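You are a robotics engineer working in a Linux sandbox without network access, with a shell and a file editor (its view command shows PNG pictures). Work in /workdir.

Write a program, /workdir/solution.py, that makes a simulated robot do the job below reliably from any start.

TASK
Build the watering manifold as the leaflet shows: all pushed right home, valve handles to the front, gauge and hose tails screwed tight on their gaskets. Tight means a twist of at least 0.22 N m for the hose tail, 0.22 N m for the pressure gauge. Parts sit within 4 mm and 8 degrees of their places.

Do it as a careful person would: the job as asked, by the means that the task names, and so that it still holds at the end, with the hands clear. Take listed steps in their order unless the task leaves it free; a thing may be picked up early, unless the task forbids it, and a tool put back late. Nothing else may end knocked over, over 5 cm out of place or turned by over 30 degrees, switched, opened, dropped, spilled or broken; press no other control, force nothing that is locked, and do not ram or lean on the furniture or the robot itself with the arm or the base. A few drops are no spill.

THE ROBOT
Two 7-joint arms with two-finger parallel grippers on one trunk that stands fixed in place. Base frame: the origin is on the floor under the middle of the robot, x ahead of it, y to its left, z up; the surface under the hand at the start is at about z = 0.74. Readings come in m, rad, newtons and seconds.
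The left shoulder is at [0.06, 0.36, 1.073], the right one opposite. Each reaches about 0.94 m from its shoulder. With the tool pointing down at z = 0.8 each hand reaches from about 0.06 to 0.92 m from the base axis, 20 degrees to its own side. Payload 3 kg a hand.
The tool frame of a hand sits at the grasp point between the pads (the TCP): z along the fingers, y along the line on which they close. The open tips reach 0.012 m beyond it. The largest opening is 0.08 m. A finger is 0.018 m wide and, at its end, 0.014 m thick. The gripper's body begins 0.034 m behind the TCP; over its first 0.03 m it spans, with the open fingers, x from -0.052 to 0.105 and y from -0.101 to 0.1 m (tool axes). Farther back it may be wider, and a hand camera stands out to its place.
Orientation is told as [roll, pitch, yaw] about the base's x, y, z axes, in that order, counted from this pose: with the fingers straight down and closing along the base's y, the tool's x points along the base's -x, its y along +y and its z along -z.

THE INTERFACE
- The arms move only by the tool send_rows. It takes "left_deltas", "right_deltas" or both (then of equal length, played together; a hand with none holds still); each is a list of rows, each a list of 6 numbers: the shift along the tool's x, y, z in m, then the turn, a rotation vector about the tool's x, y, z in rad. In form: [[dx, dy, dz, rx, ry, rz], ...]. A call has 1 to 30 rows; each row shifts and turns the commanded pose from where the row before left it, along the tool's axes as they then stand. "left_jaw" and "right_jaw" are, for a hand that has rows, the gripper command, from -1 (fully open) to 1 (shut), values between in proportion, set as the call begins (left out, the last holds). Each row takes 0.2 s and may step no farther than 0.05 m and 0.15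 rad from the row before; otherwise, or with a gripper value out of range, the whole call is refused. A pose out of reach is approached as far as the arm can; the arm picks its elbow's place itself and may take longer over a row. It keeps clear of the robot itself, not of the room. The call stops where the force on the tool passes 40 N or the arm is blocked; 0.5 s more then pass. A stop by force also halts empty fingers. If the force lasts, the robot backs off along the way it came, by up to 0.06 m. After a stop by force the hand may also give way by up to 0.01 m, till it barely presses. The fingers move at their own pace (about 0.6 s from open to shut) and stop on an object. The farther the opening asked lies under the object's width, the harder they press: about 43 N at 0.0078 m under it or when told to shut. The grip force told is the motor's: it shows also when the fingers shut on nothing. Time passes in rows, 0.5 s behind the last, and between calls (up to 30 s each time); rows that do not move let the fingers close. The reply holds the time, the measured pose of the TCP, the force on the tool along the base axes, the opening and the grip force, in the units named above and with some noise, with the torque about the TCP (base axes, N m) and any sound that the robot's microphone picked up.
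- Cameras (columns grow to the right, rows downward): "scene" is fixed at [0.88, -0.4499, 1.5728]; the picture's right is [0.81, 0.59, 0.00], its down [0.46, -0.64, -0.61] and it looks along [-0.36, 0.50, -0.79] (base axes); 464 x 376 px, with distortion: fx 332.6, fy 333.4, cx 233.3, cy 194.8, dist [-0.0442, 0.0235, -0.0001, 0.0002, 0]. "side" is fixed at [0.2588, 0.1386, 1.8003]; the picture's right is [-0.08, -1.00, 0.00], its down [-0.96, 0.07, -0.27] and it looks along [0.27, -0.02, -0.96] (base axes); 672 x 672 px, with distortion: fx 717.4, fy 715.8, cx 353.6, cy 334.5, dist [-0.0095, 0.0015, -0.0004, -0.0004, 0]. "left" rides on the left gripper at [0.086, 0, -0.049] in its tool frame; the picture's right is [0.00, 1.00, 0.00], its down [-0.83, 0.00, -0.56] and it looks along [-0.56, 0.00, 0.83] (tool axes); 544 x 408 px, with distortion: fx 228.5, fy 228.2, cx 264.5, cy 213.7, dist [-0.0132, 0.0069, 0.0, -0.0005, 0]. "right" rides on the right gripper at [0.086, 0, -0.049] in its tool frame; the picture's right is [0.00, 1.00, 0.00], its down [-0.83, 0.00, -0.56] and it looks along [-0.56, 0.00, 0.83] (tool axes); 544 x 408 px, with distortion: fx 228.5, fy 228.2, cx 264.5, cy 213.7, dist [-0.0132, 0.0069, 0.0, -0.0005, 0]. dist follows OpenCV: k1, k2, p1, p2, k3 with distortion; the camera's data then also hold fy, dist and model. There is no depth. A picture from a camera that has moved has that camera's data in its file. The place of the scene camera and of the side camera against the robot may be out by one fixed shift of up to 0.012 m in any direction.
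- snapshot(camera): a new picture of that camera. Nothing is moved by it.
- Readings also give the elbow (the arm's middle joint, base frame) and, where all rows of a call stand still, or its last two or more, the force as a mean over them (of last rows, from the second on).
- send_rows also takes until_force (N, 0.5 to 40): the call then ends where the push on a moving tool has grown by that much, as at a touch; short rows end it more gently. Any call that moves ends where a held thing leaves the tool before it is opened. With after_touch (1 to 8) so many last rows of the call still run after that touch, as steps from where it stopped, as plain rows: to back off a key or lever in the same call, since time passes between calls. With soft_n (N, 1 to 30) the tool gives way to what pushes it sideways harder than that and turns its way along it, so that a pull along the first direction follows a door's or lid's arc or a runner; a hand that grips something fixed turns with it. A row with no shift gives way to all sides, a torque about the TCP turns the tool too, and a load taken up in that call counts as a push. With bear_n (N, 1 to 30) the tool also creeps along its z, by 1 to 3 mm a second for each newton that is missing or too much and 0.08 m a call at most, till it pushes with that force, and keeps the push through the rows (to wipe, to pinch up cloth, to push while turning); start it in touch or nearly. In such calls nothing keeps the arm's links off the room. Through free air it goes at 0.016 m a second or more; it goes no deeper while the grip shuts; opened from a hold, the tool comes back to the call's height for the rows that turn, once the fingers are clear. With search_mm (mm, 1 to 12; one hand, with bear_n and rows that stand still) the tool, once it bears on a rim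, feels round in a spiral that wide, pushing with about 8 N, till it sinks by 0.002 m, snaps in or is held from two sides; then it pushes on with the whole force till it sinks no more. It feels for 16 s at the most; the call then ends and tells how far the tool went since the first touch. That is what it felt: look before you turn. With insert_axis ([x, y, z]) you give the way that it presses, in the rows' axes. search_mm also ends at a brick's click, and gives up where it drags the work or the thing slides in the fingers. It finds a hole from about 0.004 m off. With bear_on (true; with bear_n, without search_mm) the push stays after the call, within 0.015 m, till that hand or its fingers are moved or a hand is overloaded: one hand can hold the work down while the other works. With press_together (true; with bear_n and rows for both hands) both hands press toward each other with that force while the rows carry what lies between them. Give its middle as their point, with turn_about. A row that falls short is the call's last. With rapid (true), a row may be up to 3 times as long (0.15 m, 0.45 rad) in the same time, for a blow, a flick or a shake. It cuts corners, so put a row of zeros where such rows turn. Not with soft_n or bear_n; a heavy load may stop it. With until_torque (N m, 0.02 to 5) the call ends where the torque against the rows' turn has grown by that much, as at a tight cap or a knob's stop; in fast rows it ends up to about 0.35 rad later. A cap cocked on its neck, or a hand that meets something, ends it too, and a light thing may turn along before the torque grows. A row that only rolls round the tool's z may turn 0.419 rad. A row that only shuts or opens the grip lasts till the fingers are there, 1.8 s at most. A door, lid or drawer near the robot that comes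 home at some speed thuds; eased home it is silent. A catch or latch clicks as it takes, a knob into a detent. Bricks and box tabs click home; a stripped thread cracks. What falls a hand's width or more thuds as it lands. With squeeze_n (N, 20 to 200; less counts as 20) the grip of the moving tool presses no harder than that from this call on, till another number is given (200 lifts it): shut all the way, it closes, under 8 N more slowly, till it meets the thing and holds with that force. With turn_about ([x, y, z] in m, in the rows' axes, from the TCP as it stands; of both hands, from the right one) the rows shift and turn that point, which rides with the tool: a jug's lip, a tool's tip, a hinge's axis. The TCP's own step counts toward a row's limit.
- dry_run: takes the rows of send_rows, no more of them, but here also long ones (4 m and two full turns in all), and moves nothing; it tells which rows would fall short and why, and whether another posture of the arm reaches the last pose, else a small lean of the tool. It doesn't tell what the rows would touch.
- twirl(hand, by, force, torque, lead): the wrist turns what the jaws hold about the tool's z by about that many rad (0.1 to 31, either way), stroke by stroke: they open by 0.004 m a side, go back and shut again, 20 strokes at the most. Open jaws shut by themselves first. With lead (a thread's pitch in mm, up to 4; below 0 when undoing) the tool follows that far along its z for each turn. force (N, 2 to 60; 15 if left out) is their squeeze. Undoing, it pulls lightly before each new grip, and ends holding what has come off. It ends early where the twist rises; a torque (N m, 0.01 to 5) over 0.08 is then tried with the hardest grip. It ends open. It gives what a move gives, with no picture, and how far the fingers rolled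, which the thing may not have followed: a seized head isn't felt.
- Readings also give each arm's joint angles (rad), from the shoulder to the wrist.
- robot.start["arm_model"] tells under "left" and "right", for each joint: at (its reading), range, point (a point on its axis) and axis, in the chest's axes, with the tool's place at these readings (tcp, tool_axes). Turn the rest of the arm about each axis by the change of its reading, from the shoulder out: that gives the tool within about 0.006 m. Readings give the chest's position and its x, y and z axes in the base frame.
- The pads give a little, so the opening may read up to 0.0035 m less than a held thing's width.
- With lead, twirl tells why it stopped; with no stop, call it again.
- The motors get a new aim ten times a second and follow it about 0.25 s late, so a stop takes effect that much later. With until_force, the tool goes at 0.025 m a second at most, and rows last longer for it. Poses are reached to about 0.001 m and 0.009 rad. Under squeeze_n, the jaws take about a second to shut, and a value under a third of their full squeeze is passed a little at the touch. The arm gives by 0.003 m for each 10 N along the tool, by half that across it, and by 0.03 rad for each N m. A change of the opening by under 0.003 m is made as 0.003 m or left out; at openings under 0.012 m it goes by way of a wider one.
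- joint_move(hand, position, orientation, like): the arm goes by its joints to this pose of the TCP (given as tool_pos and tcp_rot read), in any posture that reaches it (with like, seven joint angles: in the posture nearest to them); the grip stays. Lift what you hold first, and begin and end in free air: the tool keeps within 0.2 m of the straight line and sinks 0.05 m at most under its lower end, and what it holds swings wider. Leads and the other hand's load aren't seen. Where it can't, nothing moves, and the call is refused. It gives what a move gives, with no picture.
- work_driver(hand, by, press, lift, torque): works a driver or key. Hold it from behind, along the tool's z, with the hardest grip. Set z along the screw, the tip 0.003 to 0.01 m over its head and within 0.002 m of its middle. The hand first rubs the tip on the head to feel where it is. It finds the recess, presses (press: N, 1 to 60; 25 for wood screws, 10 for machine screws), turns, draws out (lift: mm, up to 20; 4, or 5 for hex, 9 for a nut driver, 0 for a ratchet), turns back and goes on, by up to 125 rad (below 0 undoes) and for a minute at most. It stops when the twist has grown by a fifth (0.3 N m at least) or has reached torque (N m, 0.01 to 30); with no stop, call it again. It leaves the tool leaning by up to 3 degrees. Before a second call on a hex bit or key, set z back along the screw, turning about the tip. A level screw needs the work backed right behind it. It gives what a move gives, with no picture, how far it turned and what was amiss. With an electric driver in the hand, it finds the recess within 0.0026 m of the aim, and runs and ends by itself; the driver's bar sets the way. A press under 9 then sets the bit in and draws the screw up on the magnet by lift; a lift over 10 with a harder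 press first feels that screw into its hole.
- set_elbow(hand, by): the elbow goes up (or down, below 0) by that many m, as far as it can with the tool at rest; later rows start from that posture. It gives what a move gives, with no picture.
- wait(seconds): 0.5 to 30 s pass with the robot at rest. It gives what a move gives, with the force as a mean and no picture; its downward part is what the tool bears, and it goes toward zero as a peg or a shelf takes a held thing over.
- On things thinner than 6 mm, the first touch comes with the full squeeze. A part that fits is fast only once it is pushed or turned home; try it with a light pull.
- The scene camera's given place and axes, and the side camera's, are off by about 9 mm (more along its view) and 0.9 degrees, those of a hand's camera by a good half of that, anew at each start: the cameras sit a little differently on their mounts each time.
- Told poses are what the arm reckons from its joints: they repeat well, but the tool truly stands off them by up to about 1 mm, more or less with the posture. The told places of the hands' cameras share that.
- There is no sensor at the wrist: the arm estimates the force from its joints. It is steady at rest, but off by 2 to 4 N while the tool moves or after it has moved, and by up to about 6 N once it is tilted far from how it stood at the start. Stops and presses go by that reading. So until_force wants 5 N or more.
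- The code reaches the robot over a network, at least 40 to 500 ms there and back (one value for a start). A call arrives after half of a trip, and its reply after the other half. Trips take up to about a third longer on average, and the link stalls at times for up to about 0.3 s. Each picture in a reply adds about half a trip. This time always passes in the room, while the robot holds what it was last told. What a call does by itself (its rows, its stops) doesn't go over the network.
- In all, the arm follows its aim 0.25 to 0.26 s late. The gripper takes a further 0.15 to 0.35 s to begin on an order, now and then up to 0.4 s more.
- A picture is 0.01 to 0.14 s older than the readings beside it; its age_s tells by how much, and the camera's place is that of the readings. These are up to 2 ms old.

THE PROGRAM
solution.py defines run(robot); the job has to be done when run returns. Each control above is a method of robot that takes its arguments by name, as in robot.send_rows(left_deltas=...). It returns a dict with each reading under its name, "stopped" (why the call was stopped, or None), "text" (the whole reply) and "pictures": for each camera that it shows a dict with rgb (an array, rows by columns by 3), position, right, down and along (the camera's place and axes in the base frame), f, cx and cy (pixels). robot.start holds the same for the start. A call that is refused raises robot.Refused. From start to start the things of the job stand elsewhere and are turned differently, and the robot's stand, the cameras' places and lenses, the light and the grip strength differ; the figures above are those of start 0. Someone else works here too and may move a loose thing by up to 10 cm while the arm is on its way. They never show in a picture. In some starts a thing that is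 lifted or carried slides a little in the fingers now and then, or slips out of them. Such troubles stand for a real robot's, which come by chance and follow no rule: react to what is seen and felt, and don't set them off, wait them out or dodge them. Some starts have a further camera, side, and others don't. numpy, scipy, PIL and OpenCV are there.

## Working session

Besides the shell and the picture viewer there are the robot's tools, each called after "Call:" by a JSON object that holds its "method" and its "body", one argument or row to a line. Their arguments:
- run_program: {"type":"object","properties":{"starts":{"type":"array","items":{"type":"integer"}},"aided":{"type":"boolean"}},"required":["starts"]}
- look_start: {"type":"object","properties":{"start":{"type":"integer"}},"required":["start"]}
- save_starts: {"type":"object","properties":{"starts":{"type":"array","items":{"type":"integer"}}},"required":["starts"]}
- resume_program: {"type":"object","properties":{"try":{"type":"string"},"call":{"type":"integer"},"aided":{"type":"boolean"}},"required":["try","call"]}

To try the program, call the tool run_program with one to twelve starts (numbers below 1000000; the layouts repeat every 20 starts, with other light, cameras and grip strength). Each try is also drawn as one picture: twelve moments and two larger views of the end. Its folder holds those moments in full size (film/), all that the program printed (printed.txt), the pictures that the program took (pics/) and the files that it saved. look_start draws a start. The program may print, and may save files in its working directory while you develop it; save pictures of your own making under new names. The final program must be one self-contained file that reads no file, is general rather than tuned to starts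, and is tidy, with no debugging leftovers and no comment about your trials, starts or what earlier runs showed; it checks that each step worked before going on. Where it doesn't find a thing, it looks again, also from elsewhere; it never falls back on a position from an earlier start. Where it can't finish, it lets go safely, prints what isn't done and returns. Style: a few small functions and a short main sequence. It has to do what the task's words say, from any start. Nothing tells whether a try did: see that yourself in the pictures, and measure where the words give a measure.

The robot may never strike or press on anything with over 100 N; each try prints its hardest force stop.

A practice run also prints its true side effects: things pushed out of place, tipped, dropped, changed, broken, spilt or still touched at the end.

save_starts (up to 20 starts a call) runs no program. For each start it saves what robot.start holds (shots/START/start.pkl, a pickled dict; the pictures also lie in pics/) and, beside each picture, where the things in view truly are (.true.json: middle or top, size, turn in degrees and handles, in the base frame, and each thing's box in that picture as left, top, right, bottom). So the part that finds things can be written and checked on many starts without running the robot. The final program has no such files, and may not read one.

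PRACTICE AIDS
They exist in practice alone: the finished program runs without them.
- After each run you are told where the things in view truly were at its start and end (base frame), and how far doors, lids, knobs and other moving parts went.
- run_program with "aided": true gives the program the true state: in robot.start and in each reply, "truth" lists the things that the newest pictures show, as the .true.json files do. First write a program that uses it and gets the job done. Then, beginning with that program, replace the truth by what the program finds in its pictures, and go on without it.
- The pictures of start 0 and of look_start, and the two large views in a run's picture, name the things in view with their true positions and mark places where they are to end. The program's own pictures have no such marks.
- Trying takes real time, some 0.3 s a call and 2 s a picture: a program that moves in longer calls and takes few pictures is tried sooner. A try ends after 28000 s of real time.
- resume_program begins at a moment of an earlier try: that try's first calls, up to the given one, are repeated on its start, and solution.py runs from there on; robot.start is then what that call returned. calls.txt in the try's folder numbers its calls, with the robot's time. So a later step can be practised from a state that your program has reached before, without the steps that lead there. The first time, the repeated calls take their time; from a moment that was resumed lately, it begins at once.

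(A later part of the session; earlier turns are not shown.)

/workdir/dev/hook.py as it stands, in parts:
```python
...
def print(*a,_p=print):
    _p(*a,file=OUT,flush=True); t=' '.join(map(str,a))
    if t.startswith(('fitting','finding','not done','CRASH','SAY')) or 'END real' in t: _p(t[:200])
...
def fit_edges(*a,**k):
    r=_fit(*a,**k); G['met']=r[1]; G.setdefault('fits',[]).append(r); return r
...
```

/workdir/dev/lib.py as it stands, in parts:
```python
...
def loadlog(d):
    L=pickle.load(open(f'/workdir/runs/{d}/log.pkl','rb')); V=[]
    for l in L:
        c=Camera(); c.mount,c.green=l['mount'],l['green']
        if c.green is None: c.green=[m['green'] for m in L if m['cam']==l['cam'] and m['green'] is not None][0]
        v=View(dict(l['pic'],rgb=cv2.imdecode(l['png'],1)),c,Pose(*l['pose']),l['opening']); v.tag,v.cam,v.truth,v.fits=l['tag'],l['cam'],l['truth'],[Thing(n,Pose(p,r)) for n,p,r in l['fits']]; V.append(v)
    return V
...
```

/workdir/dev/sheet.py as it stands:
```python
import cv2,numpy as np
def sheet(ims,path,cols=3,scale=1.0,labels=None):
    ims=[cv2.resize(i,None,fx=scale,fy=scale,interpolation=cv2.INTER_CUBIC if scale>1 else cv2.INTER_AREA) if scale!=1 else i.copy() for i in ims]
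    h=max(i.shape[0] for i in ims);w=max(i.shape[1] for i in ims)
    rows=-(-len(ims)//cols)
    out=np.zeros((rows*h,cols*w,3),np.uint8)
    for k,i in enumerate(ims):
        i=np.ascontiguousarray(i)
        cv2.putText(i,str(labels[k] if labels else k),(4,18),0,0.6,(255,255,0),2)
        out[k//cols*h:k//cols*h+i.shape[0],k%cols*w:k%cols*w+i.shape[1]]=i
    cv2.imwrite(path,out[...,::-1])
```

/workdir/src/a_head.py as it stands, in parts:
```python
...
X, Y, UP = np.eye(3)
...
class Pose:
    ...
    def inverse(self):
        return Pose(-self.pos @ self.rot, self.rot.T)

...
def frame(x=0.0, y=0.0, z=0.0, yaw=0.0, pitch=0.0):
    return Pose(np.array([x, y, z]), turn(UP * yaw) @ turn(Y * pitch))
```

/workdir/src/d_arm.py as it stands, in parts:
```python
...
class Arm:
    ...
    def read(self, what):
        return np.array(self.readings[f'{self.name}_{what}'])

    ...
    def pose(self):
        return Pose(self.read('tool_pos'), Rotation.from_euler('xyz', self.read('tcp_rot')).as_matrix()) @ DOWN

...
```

View /workdir/v/a.png

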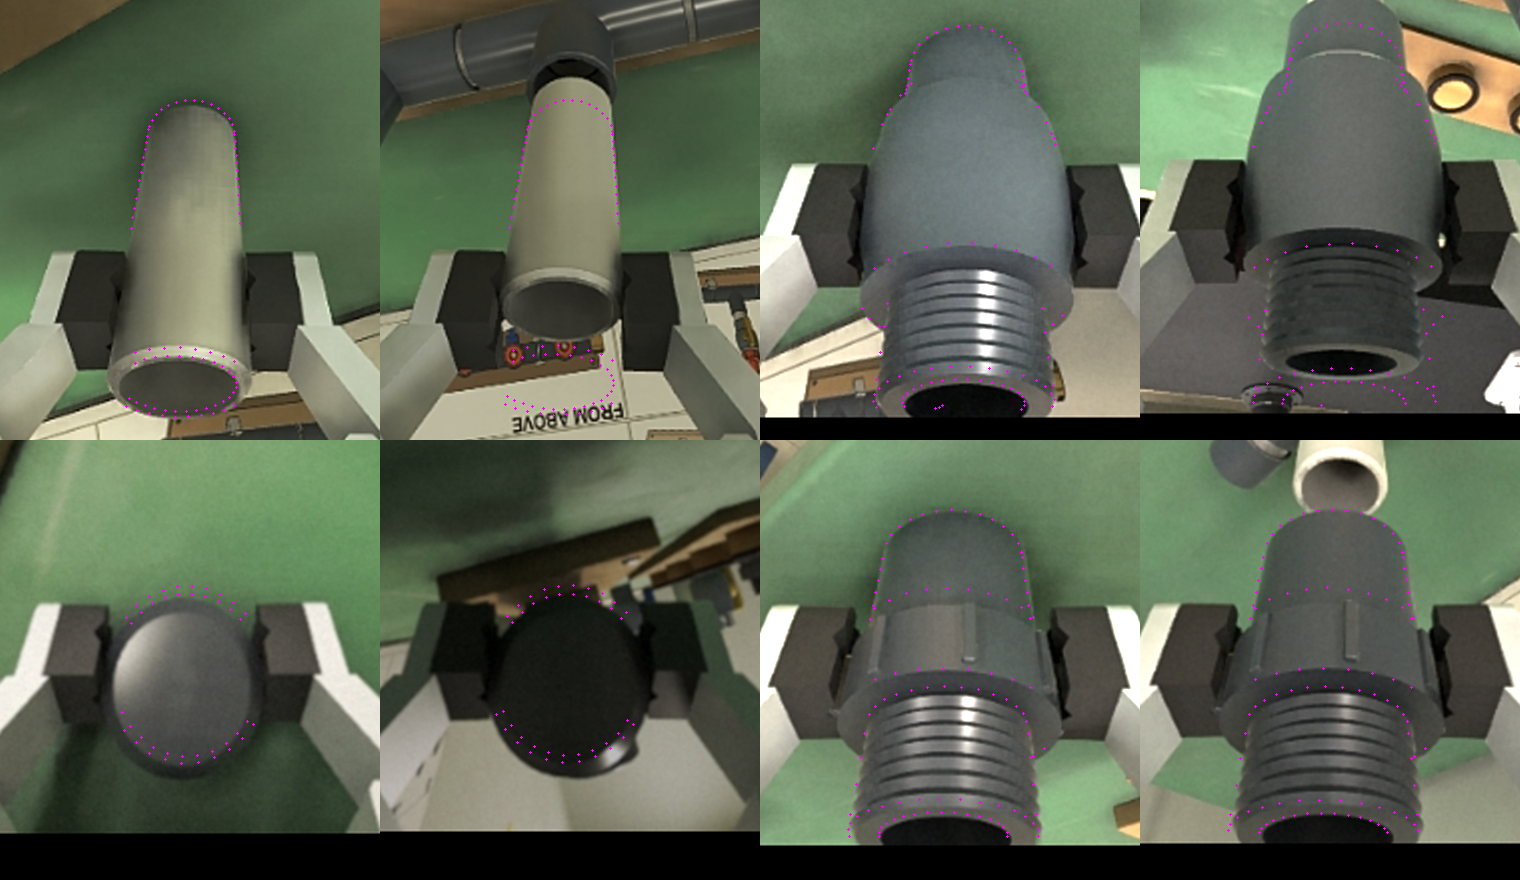

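```bash
cd /workdir && cat > /tmp/t2.py <<'E'
exec(open('/workdir/dev/lib.py').read())
TN={'riser':'white riser','red valve':'red outlet valve','blue valve':'blue outlet valve','yellow valve':'yellow outlet valve','adaptor':'threaded adaptor','stop end':'grey stop end','hose tail':'hose tail','gasket':'black gasket','gauge':'pressure gauge'}
def slid(grip, values):
    x, z, pitch = values
    return grip @ frame(x, 0, z, pitch=pitch).inverse()
def in_hand(view,thing,grip,values,spread,reaches=(3,2,1.5)):
    return fit_edges([view],[thing.shape],lambda v:[view.tool@slid(grip,v).inverse()],values,np.array(spread),reaches)
def check(view,th,grip,seem,sink):
    sp=(0.0003,0.001,0.03)
    k,km=in_hand(view,th,grip,seem,(0.0003,0.0003,0.005),(1.5,))
    R=[in_hand(view,th,grip,seem+[sink[0]*d,sink[2]*d,p],sp) for d in np.arange(0,0.02,0.003) for p in (-0.16,-0.08,0,0.08,0.16)]
    b,bm=max(R,key=lambda r:r[1]); return km,bm,(b-seem)*[1000,1000,57]
np.set_printoptions(precision=1)
for d in sys.argv[1:]:
    V=loadlog(d)
    for i,v in enumerate(V):
        if v.tag=='present' and V[i-1].tag=='take':
            th=V[i-2].fits[0]; grip=th.pose.inverse()@V[i-1].tool; sink=-UP@V[i-1].tool.rot; t0=time.time()
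            seem,m0=in_hand(V[i-1],th,grip,np.zeros(3),(0.002 if th.name!='gasket' else 0.0002,0.002,0.02),(6,4,3,2,1.5))
            km,bm,c=check(v,th,grip,seem,sink); t1=time.time()-t0
            s=np.array([sink[0]*0.007,sink[2]*0.007,0.1]); km2,bm2,c2=check(v,th,grip,seem-s,sink)
            print(d[4:],i,'%-12s'%th.name,'seem',seem*[1000,1000,57],'%.2f | kept %.2f best %.2f'%(m0,km,bm),c,'| synth kept %.2f best %.2f err'%(km2,bm2),c2-s*[1000,1000,57],'%.1fs'%t1,flush=True)
E
(python /tmp/t2.py 040_start1 040_start3 040_start2 > /tmp/o1 & python /tmp/t2.py 040_start4 039_start1 > /tmp/o2; wait); cat /tmp/o1 /tmp/o2
```

```text
start1 23 stop end     seem [-1.6  0.3  2.2] 0.42 | kept 0.35 best 0.61 [-0.1  0.5 10.7] | synth kept 0.28 best 0.65 err [  1.3  -0.6 -17.8] 0.8s
start1 27 riser        seem [-0.   0.  -1.5] 0.74 | kept 0.72 best 0.67 [-0.4  0.  -0. ] | synth kept 0.16 best 0.68 err [-0.3 -0.  -0.1] 0.8s
start1 31 riser        seem [ 1.6 -1.6 -2.7] 0.78 | kept 0.48 best 0.82 [-0.4 14.6  1.1] | synth kept 0.19 best 0.64 err [ 0.6 12.2 -3.8] 0.8s
start1 36 riser        seem [-1.  -0.2 -0.5] 0.71 | kept 0.68 best 0.71 [-0.5 -0.1  0.2] | synth kept 0.24 best 0.69 err [ 0.9 -1.2 -0.8] 0.8s
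start1 53 riser        seem [ 1.6 -1.2 -2.1] 0.76 | kept 0.72 best 0.72 [ 0.5 -0.3 -0.3] | synth kept 0.16 best 0.73 err [ 0.5 -0.3 -0.2] 0.8s
start1 57 red valve    seem [ 0.3 -0.9  0.5] 0.45 | kept 0.47 best 0.46 [ 0.9  0.1 -3.3] | synth kept 0.16 best 0.50 err [ 0.5 -0.2 -1.3] 1.2s
start1 61 blue valve   seem [ 0.8 -0.2  0.2] 0.58 | kept 0.68 best 0.71 [ 0.   0.2 -0.2] | synth kept 0.11 best 0.70 err [-0.   0.2 -0.2] 1.0s
start3 37 stop end     seem [-0.4  0.8  0.6] 0.37 | kept 0.24 best 0.38 [-5.   2.4  5.6] | synth kept 0.31 best 0.36 err [ 1.  -0.2  3.3] 0.8s
start3 52 stop end     seem [-1.6  0.  -0.2] 0.33 | kept 0.23 best 0.56 [-2.7  0.8 11.9] | synth kept 0.50 best 0.65 err [  3.6  -3.4 -16. ] 0.8s
start3 67 stop end     seem [ 1.8 -0.7 -0. ] 0.37 | kept 0.44 best 0.50 [ 0.2 -0.5 -9.3] | synth kept 0.41 best 0.55 err [-4.3  2.   4.3] 0.9s
start3 82 stop end     seem [-0.9  0.3  0.4] 0.38 | kept 0.33 best 0.47 [-7.2  3.2  8.1] | synth kept 0.33 best 0.47 err [  3.2  -3.  -15.4] 0.8s
start3 97 stop end     seem [-2.9  1.1 -0. ] 0.47 | kept 0.37 best 0.41 [-2.5  2.2  8.2] | synth kept 0.36 best 0.42 err [  3.4  -1.9 -14.7] 0.8s
start2 38 stop end     seem [-1.   0.4 -0.4] 0.62 | kept 0.04 best 0.51 [-0.4  0.9 10.2] | synth kept 0.08 best 0.56 err [-1.1 -0.9  1.5] 0.8s
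start2 42 riser        seem [-1.3  0.4 -1.1] 0.37 | kept 0.50 best 0.50 [-0.5  0.3  0.8] | synth kept 0.23 best 0.43 err [ 0.3 -0.7 -0. ] 0.8s
start2 46 riser        seem [ 1.9 -1.4 -2.2] 0.57 | kept 0.69 best 0.70 [ 0.4 -0.3 -0. ] | synth kept 0.13 best 0.73 err [-0.  -0.2  0.4] 0.8s
start2 50 riser        seem [-0.3  0.3 -1.3] 0.75 | kept 0.72 best 0.72 [0.2 0.2 0.2] | synth kept 0.09 best 0.72 err [0.2 0.2 0.1] 0.8s
start2 54 riser        seem [ 0.7 -0.9 -1.4] 0.68 | kept 0.50 best 0.60 [ 0.1 -0.5 -0.8] | synth kept 0.24 best 0.60 err [ 0.1 -0.5 -0.8] 0.8s
start2 58 red valve    seem [ 0.2 -0.7 -0.2] 0.60 | kept 0.15 best 0.71 [-0.   6.6  9. ] | synth kept 0.16 best 0.52 err [0.8 5.7 7.6] 1.0s
start2 62 blue valve   seem [ 0.4 -0.7 -0.3] 0.52 | kept 0.50 best 0.51 [ 0.2 -0.2  0. ] | synth kept 0.13 best 0.52 err [ 0.2 -0.2  0. ] 1.0s
start2 66 yellow valve seem [ 0.7 -1.1 -0.7] 0.54 | kept 0.52 best 0.51 [-0.2  0.6  0.3] | synth kept 0.13 best 0.51 err [-0.2  0.6  0.3] 0.9s
start2 70 adaptor      seem [-1.  -0.1  1.4] 0.49 | kept 0.42 best 0.48 [-1.1  0.7  0.4] | synth kept 0.29 best 0.41 err [-0.5 -6.4 -0.5] 0.9s
start2 74 gasket       seem [-0.2 -0.2 -1.2] 0.63 | kept 0.77 best 0.77 [ 0.3 -0.3 -0.5] | synth kept 0.13 best 0.77 err [ 0.2 -0.2 -0.6] 0.7s
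start2 90 gasket       seem [-0.1  0.  -1.5] 0.64 | kept 0.79 best 0.74 [ 0.   0.3 -0.5] | synth kept 0.10 best 0.74 err [ 0.1  0.2 -0.4] 0.7s
start4 51 stop end     seem [-1.4  1.2  0.6] 0.51 | kept 0.39 best 0.62 [-0.7 -0.5 -2. ] | synth kept 0.00 best 0.56 err [-0.7 -0.9 -3.9] 0.8s
start4 55 riser        seem [-0.5  0.2 -0.8] 0.53 | kept 0.45 best 0.46 [-0.  -0.   0.1] | synth kept 0.19 best 0.39 err [ 0.1 -0.9 -2.8] 0.8s
start4 59 riser        seem [ 0.3 -0.7 -1.2] 0.54 | kept 0.38 best 0.51 [-0.1  0.6 -0.1] | synth kept 0.25 best 0.49 err [ 0.2 -6.3  5.2] 0.8s
start4 63 riser        seem [-1.9  0.1 -0.2] 0.45 | kept 0.58 best 0.63 [0.  0.5 0. ] | synth kept 0.16 best 0.69 err [ 0.2 -0.7  0.9] 0.8s
start4 67 riser        seem [ 1.6 -1.7 -1.9] 0.34 | kept 0.28 best 0.38 [ 0.6 -0.2  3.6] | synth kept 0.09 best 0.37 err [0.5 1.5 5.6] 0.9s
start4 71 red valve    seem [ 1.2 -1.4 -0. ] 0.21 | kept 0.27 best 0.29 [-0.5 -0.7  3.3] | synth kept 0.13 best 0.32 err [-0.6 -0.5 -1.7] 1.2s
start4 75 blue valve   seem [-0.2 -0.5  0.6] 0.31 | kept 0.31 best 0.30 [-0.5 -0.7 -5.8] | synth kept 0.10 best 0.32 err [ 0.8 -4.   2.7] 1.2s
start4 79 yellow valve seem [-0.1 -0.4  0.1] 0.44 | kept 0.38 best 0.42 [ 0.3  2.2 -2.5] | synth kept 0.05 best 0.40 err [ 0.7  1.7 -2.7] 1.0s
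start4 83 adaptor      seem [ 0.3 -0.7 -0.4] 0.49 | kept 0.28 best 0.41 [-0.2 -0.7  6.1] | synth kept 0.18 best 0.35 err [-0.1  2.1 -4.8] 1.0s
start4 87 gasket       seem [-0.1  0.  -1.9] 0.70 | kept 0.63 best 0.70 [ 0.2  0.4 -0.1] | synth kept 0.18 best 0.69 err [ 0.1 -0.7  4.4] 0.9s
start4 91 gasket       seem [-0.2 -0.2 -1.8] 0.63 | kept 0.77 best 0.79 [ 0.2 -0.2  0.3] | synth kept 0.14 best 0.81 err [ 0.2 -0.1  0.1] 0.8s
start4 95 gasket       seem [-0.  -0.2 -1.6] 0.68 | kept 0.29 best 0.71 [ 0.1  1.7 -0.4] | synth kept 0.24 best 0.80 err [ 0.1  1.6 -0.2] 0.8s
start4 99 gasket       seem [ 0.  -0.8 -3.6] 0.56 | kept 0.10 best 0.87 [0.8 1.1 2.6] | synth kept 0.17 best 0.87 err [0.7 1.2 2.5] 0.8s
start1 23 stop end     seem [-1.7  0.9 -0.6] 0.31 | kept 0.26 best 0.38 [-2.3  1.9  2.2] | synth kept 0.18 best 0.39 err [ 0.9 -0.8  2.8] 0.8s
```

```bash
cd /workdir && python - <<'E'
s=open('/tmp/t2.py').read()
s=s.replace("""    x, z, pitch = values
    return grip @ frame(x, 0, z, pitch=pitch).inverse()""","""    return grip @ frame(*values[:3], pitch=values[3]).inverse()""")
s=s.replace("sp=(0.0003,0.001,0.03)","sp=(0.0003,0.0003,0.001,0.03)").replace("(0.0003,0.0003,0.005),(1.5,))","(0.0003,0.0003,0.0003,0.005))").replace("[sink[0]*d,sink[2]*d,p]","np.r_[sink*d,p]").replace("[1000,1000,57]","[1000,1000,1000,57]")
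s=s.replace("np.zeros(3),(0.002 if th.name!='gasket' else 0.0002,0.002,0.02)","np.zeros(4),(0.002,0.002,0.002,0.02)").replace("np.array([sink[0]*0.007,sink[2]*0.007,0.1])","np.r_[sink*0.007,0.1]")
open('/tmp/t2.py','w').write(s)
E
(python /tmp/t2.py 040_start1 040_start3 040_start2 > /tmp/o1 & python /tmp/t2.py 040_start4 039_start1 > /tmp/o2; wait); cat /tmp/o1 /tmp/o2 | cut -c1-150
```

```text
start1 23 stop end     seem [ 1.   1.3 -0.3  0.8] 0.56 | kept 0.34 best 0.53 [-4.7 -0.9  1.9  9.1] | synth kept 0.22 best 0.42 err [-4.5 -0.7  1.9  7.
start1 27 riser        seem [-0.1  0.1  0.  -1.5] 0.75 | kept 0.73 best 0.73 [-0.4  0.2 -0.   0.1] | synth kept 0.17 best 0.72 err [-0.3  0.2 -0.1  0.
start1 31 riser        seem [ 1.6  0.  -1.6 -2.7] 0.80 | kept 0.54 best 0.82 [-0.4  0.1 14.6  1.1] | synth kept 0.21 best 0.65 err [-0.6  0.2 12.2  2.
start1 36 riser        seem [-0.6 -0.3 -0.4 -0.5] 0.86 | kept 0.71 best 0.71 [-0.8  0.2 -0.   0.1] | synth kept 0.27 best 0.71 err [ 0.6  0.2 -1.1 -0.
start1 53 riser        seem [ 1.5  0.  -1.2 -2. ] 0.77 | kept 0.76 best 0.76 [ 0.4 -0.4 -0.3 -0.2] | synth kept 0.14 best 0.76 err [ 0.3 -0.4 -0.2 -0.
start1 57 red valve    seem [ 0.1 -0.2 -0.8  0.5] 0.44 | kept 0.47 best 0.46 [ 0.1  0.3 -0.1 -0.2] | synth kept 0.30 best 0.50 err [ 1.2  0.2 -3.   0.
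start1 61 blue valve   seem [ 1.   0.4 -0.4 -0.1] 0.62 | kept 0.74 best 0.73 [-0.2 -0.6  0.3 -0. ] | synth kept 0.17 best 0.72 err [ 0.4 -0.5 -2.7  1.
start3 37 stop end     seem [-0.2 -0.5  0.8  1.2] 0.44 | kept 0.24 best 0.35 [-5.1  0.6  2.3  5.6] | synth kept 0.28 best 0.46 err [  0.8  -0.1  -0.2 
start3 52 stop end     seem [-0.6 -0.9 -0.2  0.8] 0.45 | kept 0.37 best 0.49 [-4.9  0.6  2.2  2.6] | synth kept 0.34 best 0.52 err [ -1.7   0.8   1.  
start3 67 stop end     seem [-3.3 -0.7  1.4 -0. ] 0.51 | kept 0.37 best 0.55 [0.2 0.9 0.2 5. ] | synth kept 0.37 best 0.64 err [  6.2   1.2  -3.7 -15.
start3 82 stop end     seem [-1.  -0.5  0.6  0.6] 0.46 | kept 0.32 best 0.51 [-2.8  1.2  1.  11.4] | synth kept 0.34 best 0.62 err [  3.4   1.3  -3.  
start3 97 stop end     seem [-2.9 -0.3  1.1 -0.1] 0.50 | kept 0.35 best 0.48 [0.3 1.  0.7 4.4] | synth kept 0.40 best 0.59 err [  3.6   1.1  -2.1 -15.
start2 38 stop end     seem [-0.6  0.6  0.2 -0.3] 0.62 | kept 0.32 best 0.53 [ 1.2 -0.   1.6  0.4] | synth kept 0.05 best 0.60 err [-1.1  0.1 -1.7 -1.
start2 42 riser        seem [-0.  -1.  -0.5 -1.1] 0.70 | kept 0.66 best 0.65 [ 0.3  0.2 -0.4 -0.2] | synth kept 0.22 best 0.68 err [ 0.3  0.1 -0.4 -0.
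start2 46 riser        seem [ 1.8  0.5 -1.2 -2.1] 0.70 | kept 0.69 best 0.72 [ 0.5 -0.6 -0.4 -0.1] | synth kept 0.22 best 0.73 err [ 0.  -0.6 -0.3  0.
start2 50 riser        seem [-0.2  0.2  0.2 -1.4] 0.74 | kept 0.73 best 0.72 [ 0.1 -0.2  0.3  0.2] | synth kept 0.20 best 0.72 err [ 0.2 -0.2  0.3  0.
start2 54 riser        seem [ 1.1 -0.3 -1.1 -1.4] 0.71 | kept 0.76 best 0.78 [-0.1 -0.3 -0.4 -1. ] | synth kept 0.35 best 0.78 err [-0.  -0.3 -0.4 -1.
start2 58 red valve    seem [ 0.3  0.4 -0.7 -0.3] 0.72 | kept 0.20 best 0.74 [-0.2 -0.5  6.7  9. ] | synth kept 0.16 best 0.51 err [ 0.5 -0.6  5.8  7.
start2 62 blue valve   seem [ 0.5 -0.1 -0.7 -0.3] 0.54 | kept 0.52 best 0.52 [ 0.2  0.1 -0.1  0.1] | synth kept 0.14 best 0.52 err [ 0.2  0.1 -0.1  0.
start2 66 yellow valve seem [ 0.2  0.1 -0.8 -0.4] 0.53 | kept 0.50 best 0.50 [ 0.2 -0.2  0.4  0.1] | synth kept 0.12 best 0.51 err [ 0.2 -0.2  0.4  0.
start2 70 adaptor      seem [ 0.2 -0.3 -0.9 -0.3] 0.54 | kept 0.61 best 0.62 [-0.  -0.7 -1.1  5.2] | synth kept 0.31 best 0.61 err [ 0.2 -0.7 -1.3  4.
start2 74 gasket       seem [ 1.6 -0.7 -1.3 -0.7] 0.72 | kept 0.74 best 0.78 [-0.   0.4 -0.  -0.6] | synth kept 0.26 best 0.77 err [ 0.1  0.3 -0.2 -0.
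start2 90 gasket       seem [ 1.  -0.8 -0.7 -1.1] 0.74 | kept 0.75 best 0.75 [ 0.2 -0.2  0.2 -0.4] | synth kept 0.23 best 0.75 err [ 0.2 -0.2  0.2 -0.
start4 51 stop end     seem [-1.2 -0.9  0.7 -0.9] 0.70 | kept 0.43 best 0.49 [-0.2 -0.1  0.6  6.4] | synth kept 0.00 best 0.56 err [-0.9  1.1 -0.5 -2.
start4 55 riser        seem [ 0.1  0.6  0.  -0.9] 0.72 | kept 0.71 best 0.72 [ 0.1  0.1 -0.   0.2] | synth kept 0.23 best 0.72 err [ 0.5  0.1 -0.1 -0.
start4 59 riser        seem [ 0.2 -0.5 -0.6 -1.1] 0.71 | kept 0.71 best 0.71 [ 0.1 -0.1  0.3 -0. ] | synth kept 0.21 best 0.64 err [ 0.4 -0.1  0.  -0.
start4 63 riser        seem [-0.6 -0.8 -0.6 -0.5] 0.78 | kept 0.67 best 0.72 [ 0.7  0.4 -0.4 -0.7] | synth kept 0.20 best 0.73 err [-0.4  0.4 -0.3  0.
start4 67 riser        seem [ 0.4 -0.9 -1.1 -1.1] 0.64 | kept 0.65 best 0.72 [ 0.7 -0.2 -0.2 -0.6] | synth kept 0.19 best 0.71 err [ 0.9 -0.2 -0.3 -0.
start4 71 red valve    seem [ 0.3 -0.9 -0.6  0.7] 0.34 | kept 0.40 best 0.40 [0.1 0.1 0.3 0. ] | synth kept 0.20 best 0.41 err [ 0.7 -0.1 -1.9  1.7] 1
start4 75 blue valve   seem [ 1.7 -0.6 -2.  -1.1] 0.39 | kept 0.45 best 0.46 [-0.2 -0.2  0.4  0.1] | synth kept 0.13 best 0.50 err [ 0.6  0.2 -2.8  1.
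start4 79 yellow valve seem [ 0.7 -0.4 -1.  -0.4] 0.54 | kept 0.55 best 0.56 [ 0.7 -0.3 -0.4 -0.3] | synth kept 0.09 best 0.56 err [ 0.7 -0.3 -0.4 -0.
start4 83 adaptor      seem [ 0.3  0.3 -0.7 -0.3] 0.53 | kept 0.61 best 0.62 [ 0.1  0.2  0.3 -0. ] | synth kept 0.37 best 0.62 err [ 0.   0.2  0.3 -0.
start4 87 gasket       seem [-0.3 -0.   0.2 -2.1] 0.70 | kept 0.66 best 0.70 [ 0.  -0.2 -0.7  4.4] | synth kept 0.17 best 0.70 err [ 0.1 -0.2 -0.7  4.
start4 91 gasket       seem [ 0.1  0.5 -0.4 -1.8] 0.66 | kept 0.75 best 0.75 [ 0.1 -0.3 -0.   0.1] | synth kept 0.21 best 0.75 err [ 0.2 -0.3 -0.1  0.
start4 95 gasket       seem [-1.5  0.2  0.7 -2.5] 0.73 | kept 0.33 best 0.77 [-0.1 -0.5 -0.3  7.6] | synth kept 0.27 best 0.75 err [ 0.2 -0.   1.6 -0.
start4 99 gasket       seem [ 0.9  0.1 -1.6 -4.1] 0.70 | kept 0.42 best 0.88 [ 0.6 -0.1  1.4  3.4] | synth kept 0.19 best 0.90 err [ 0.6 -0.2  1.4  3.
start1 23 stop end     seem [-2.   0.9  1.5 -0.2] 0.43 | kept 0.28 best 0.45 [-2.5 -0.1  0.6  3.9] | synth kept 0.26 best 0.37 err [ 0.7 -0.6 -1.1  2.
```

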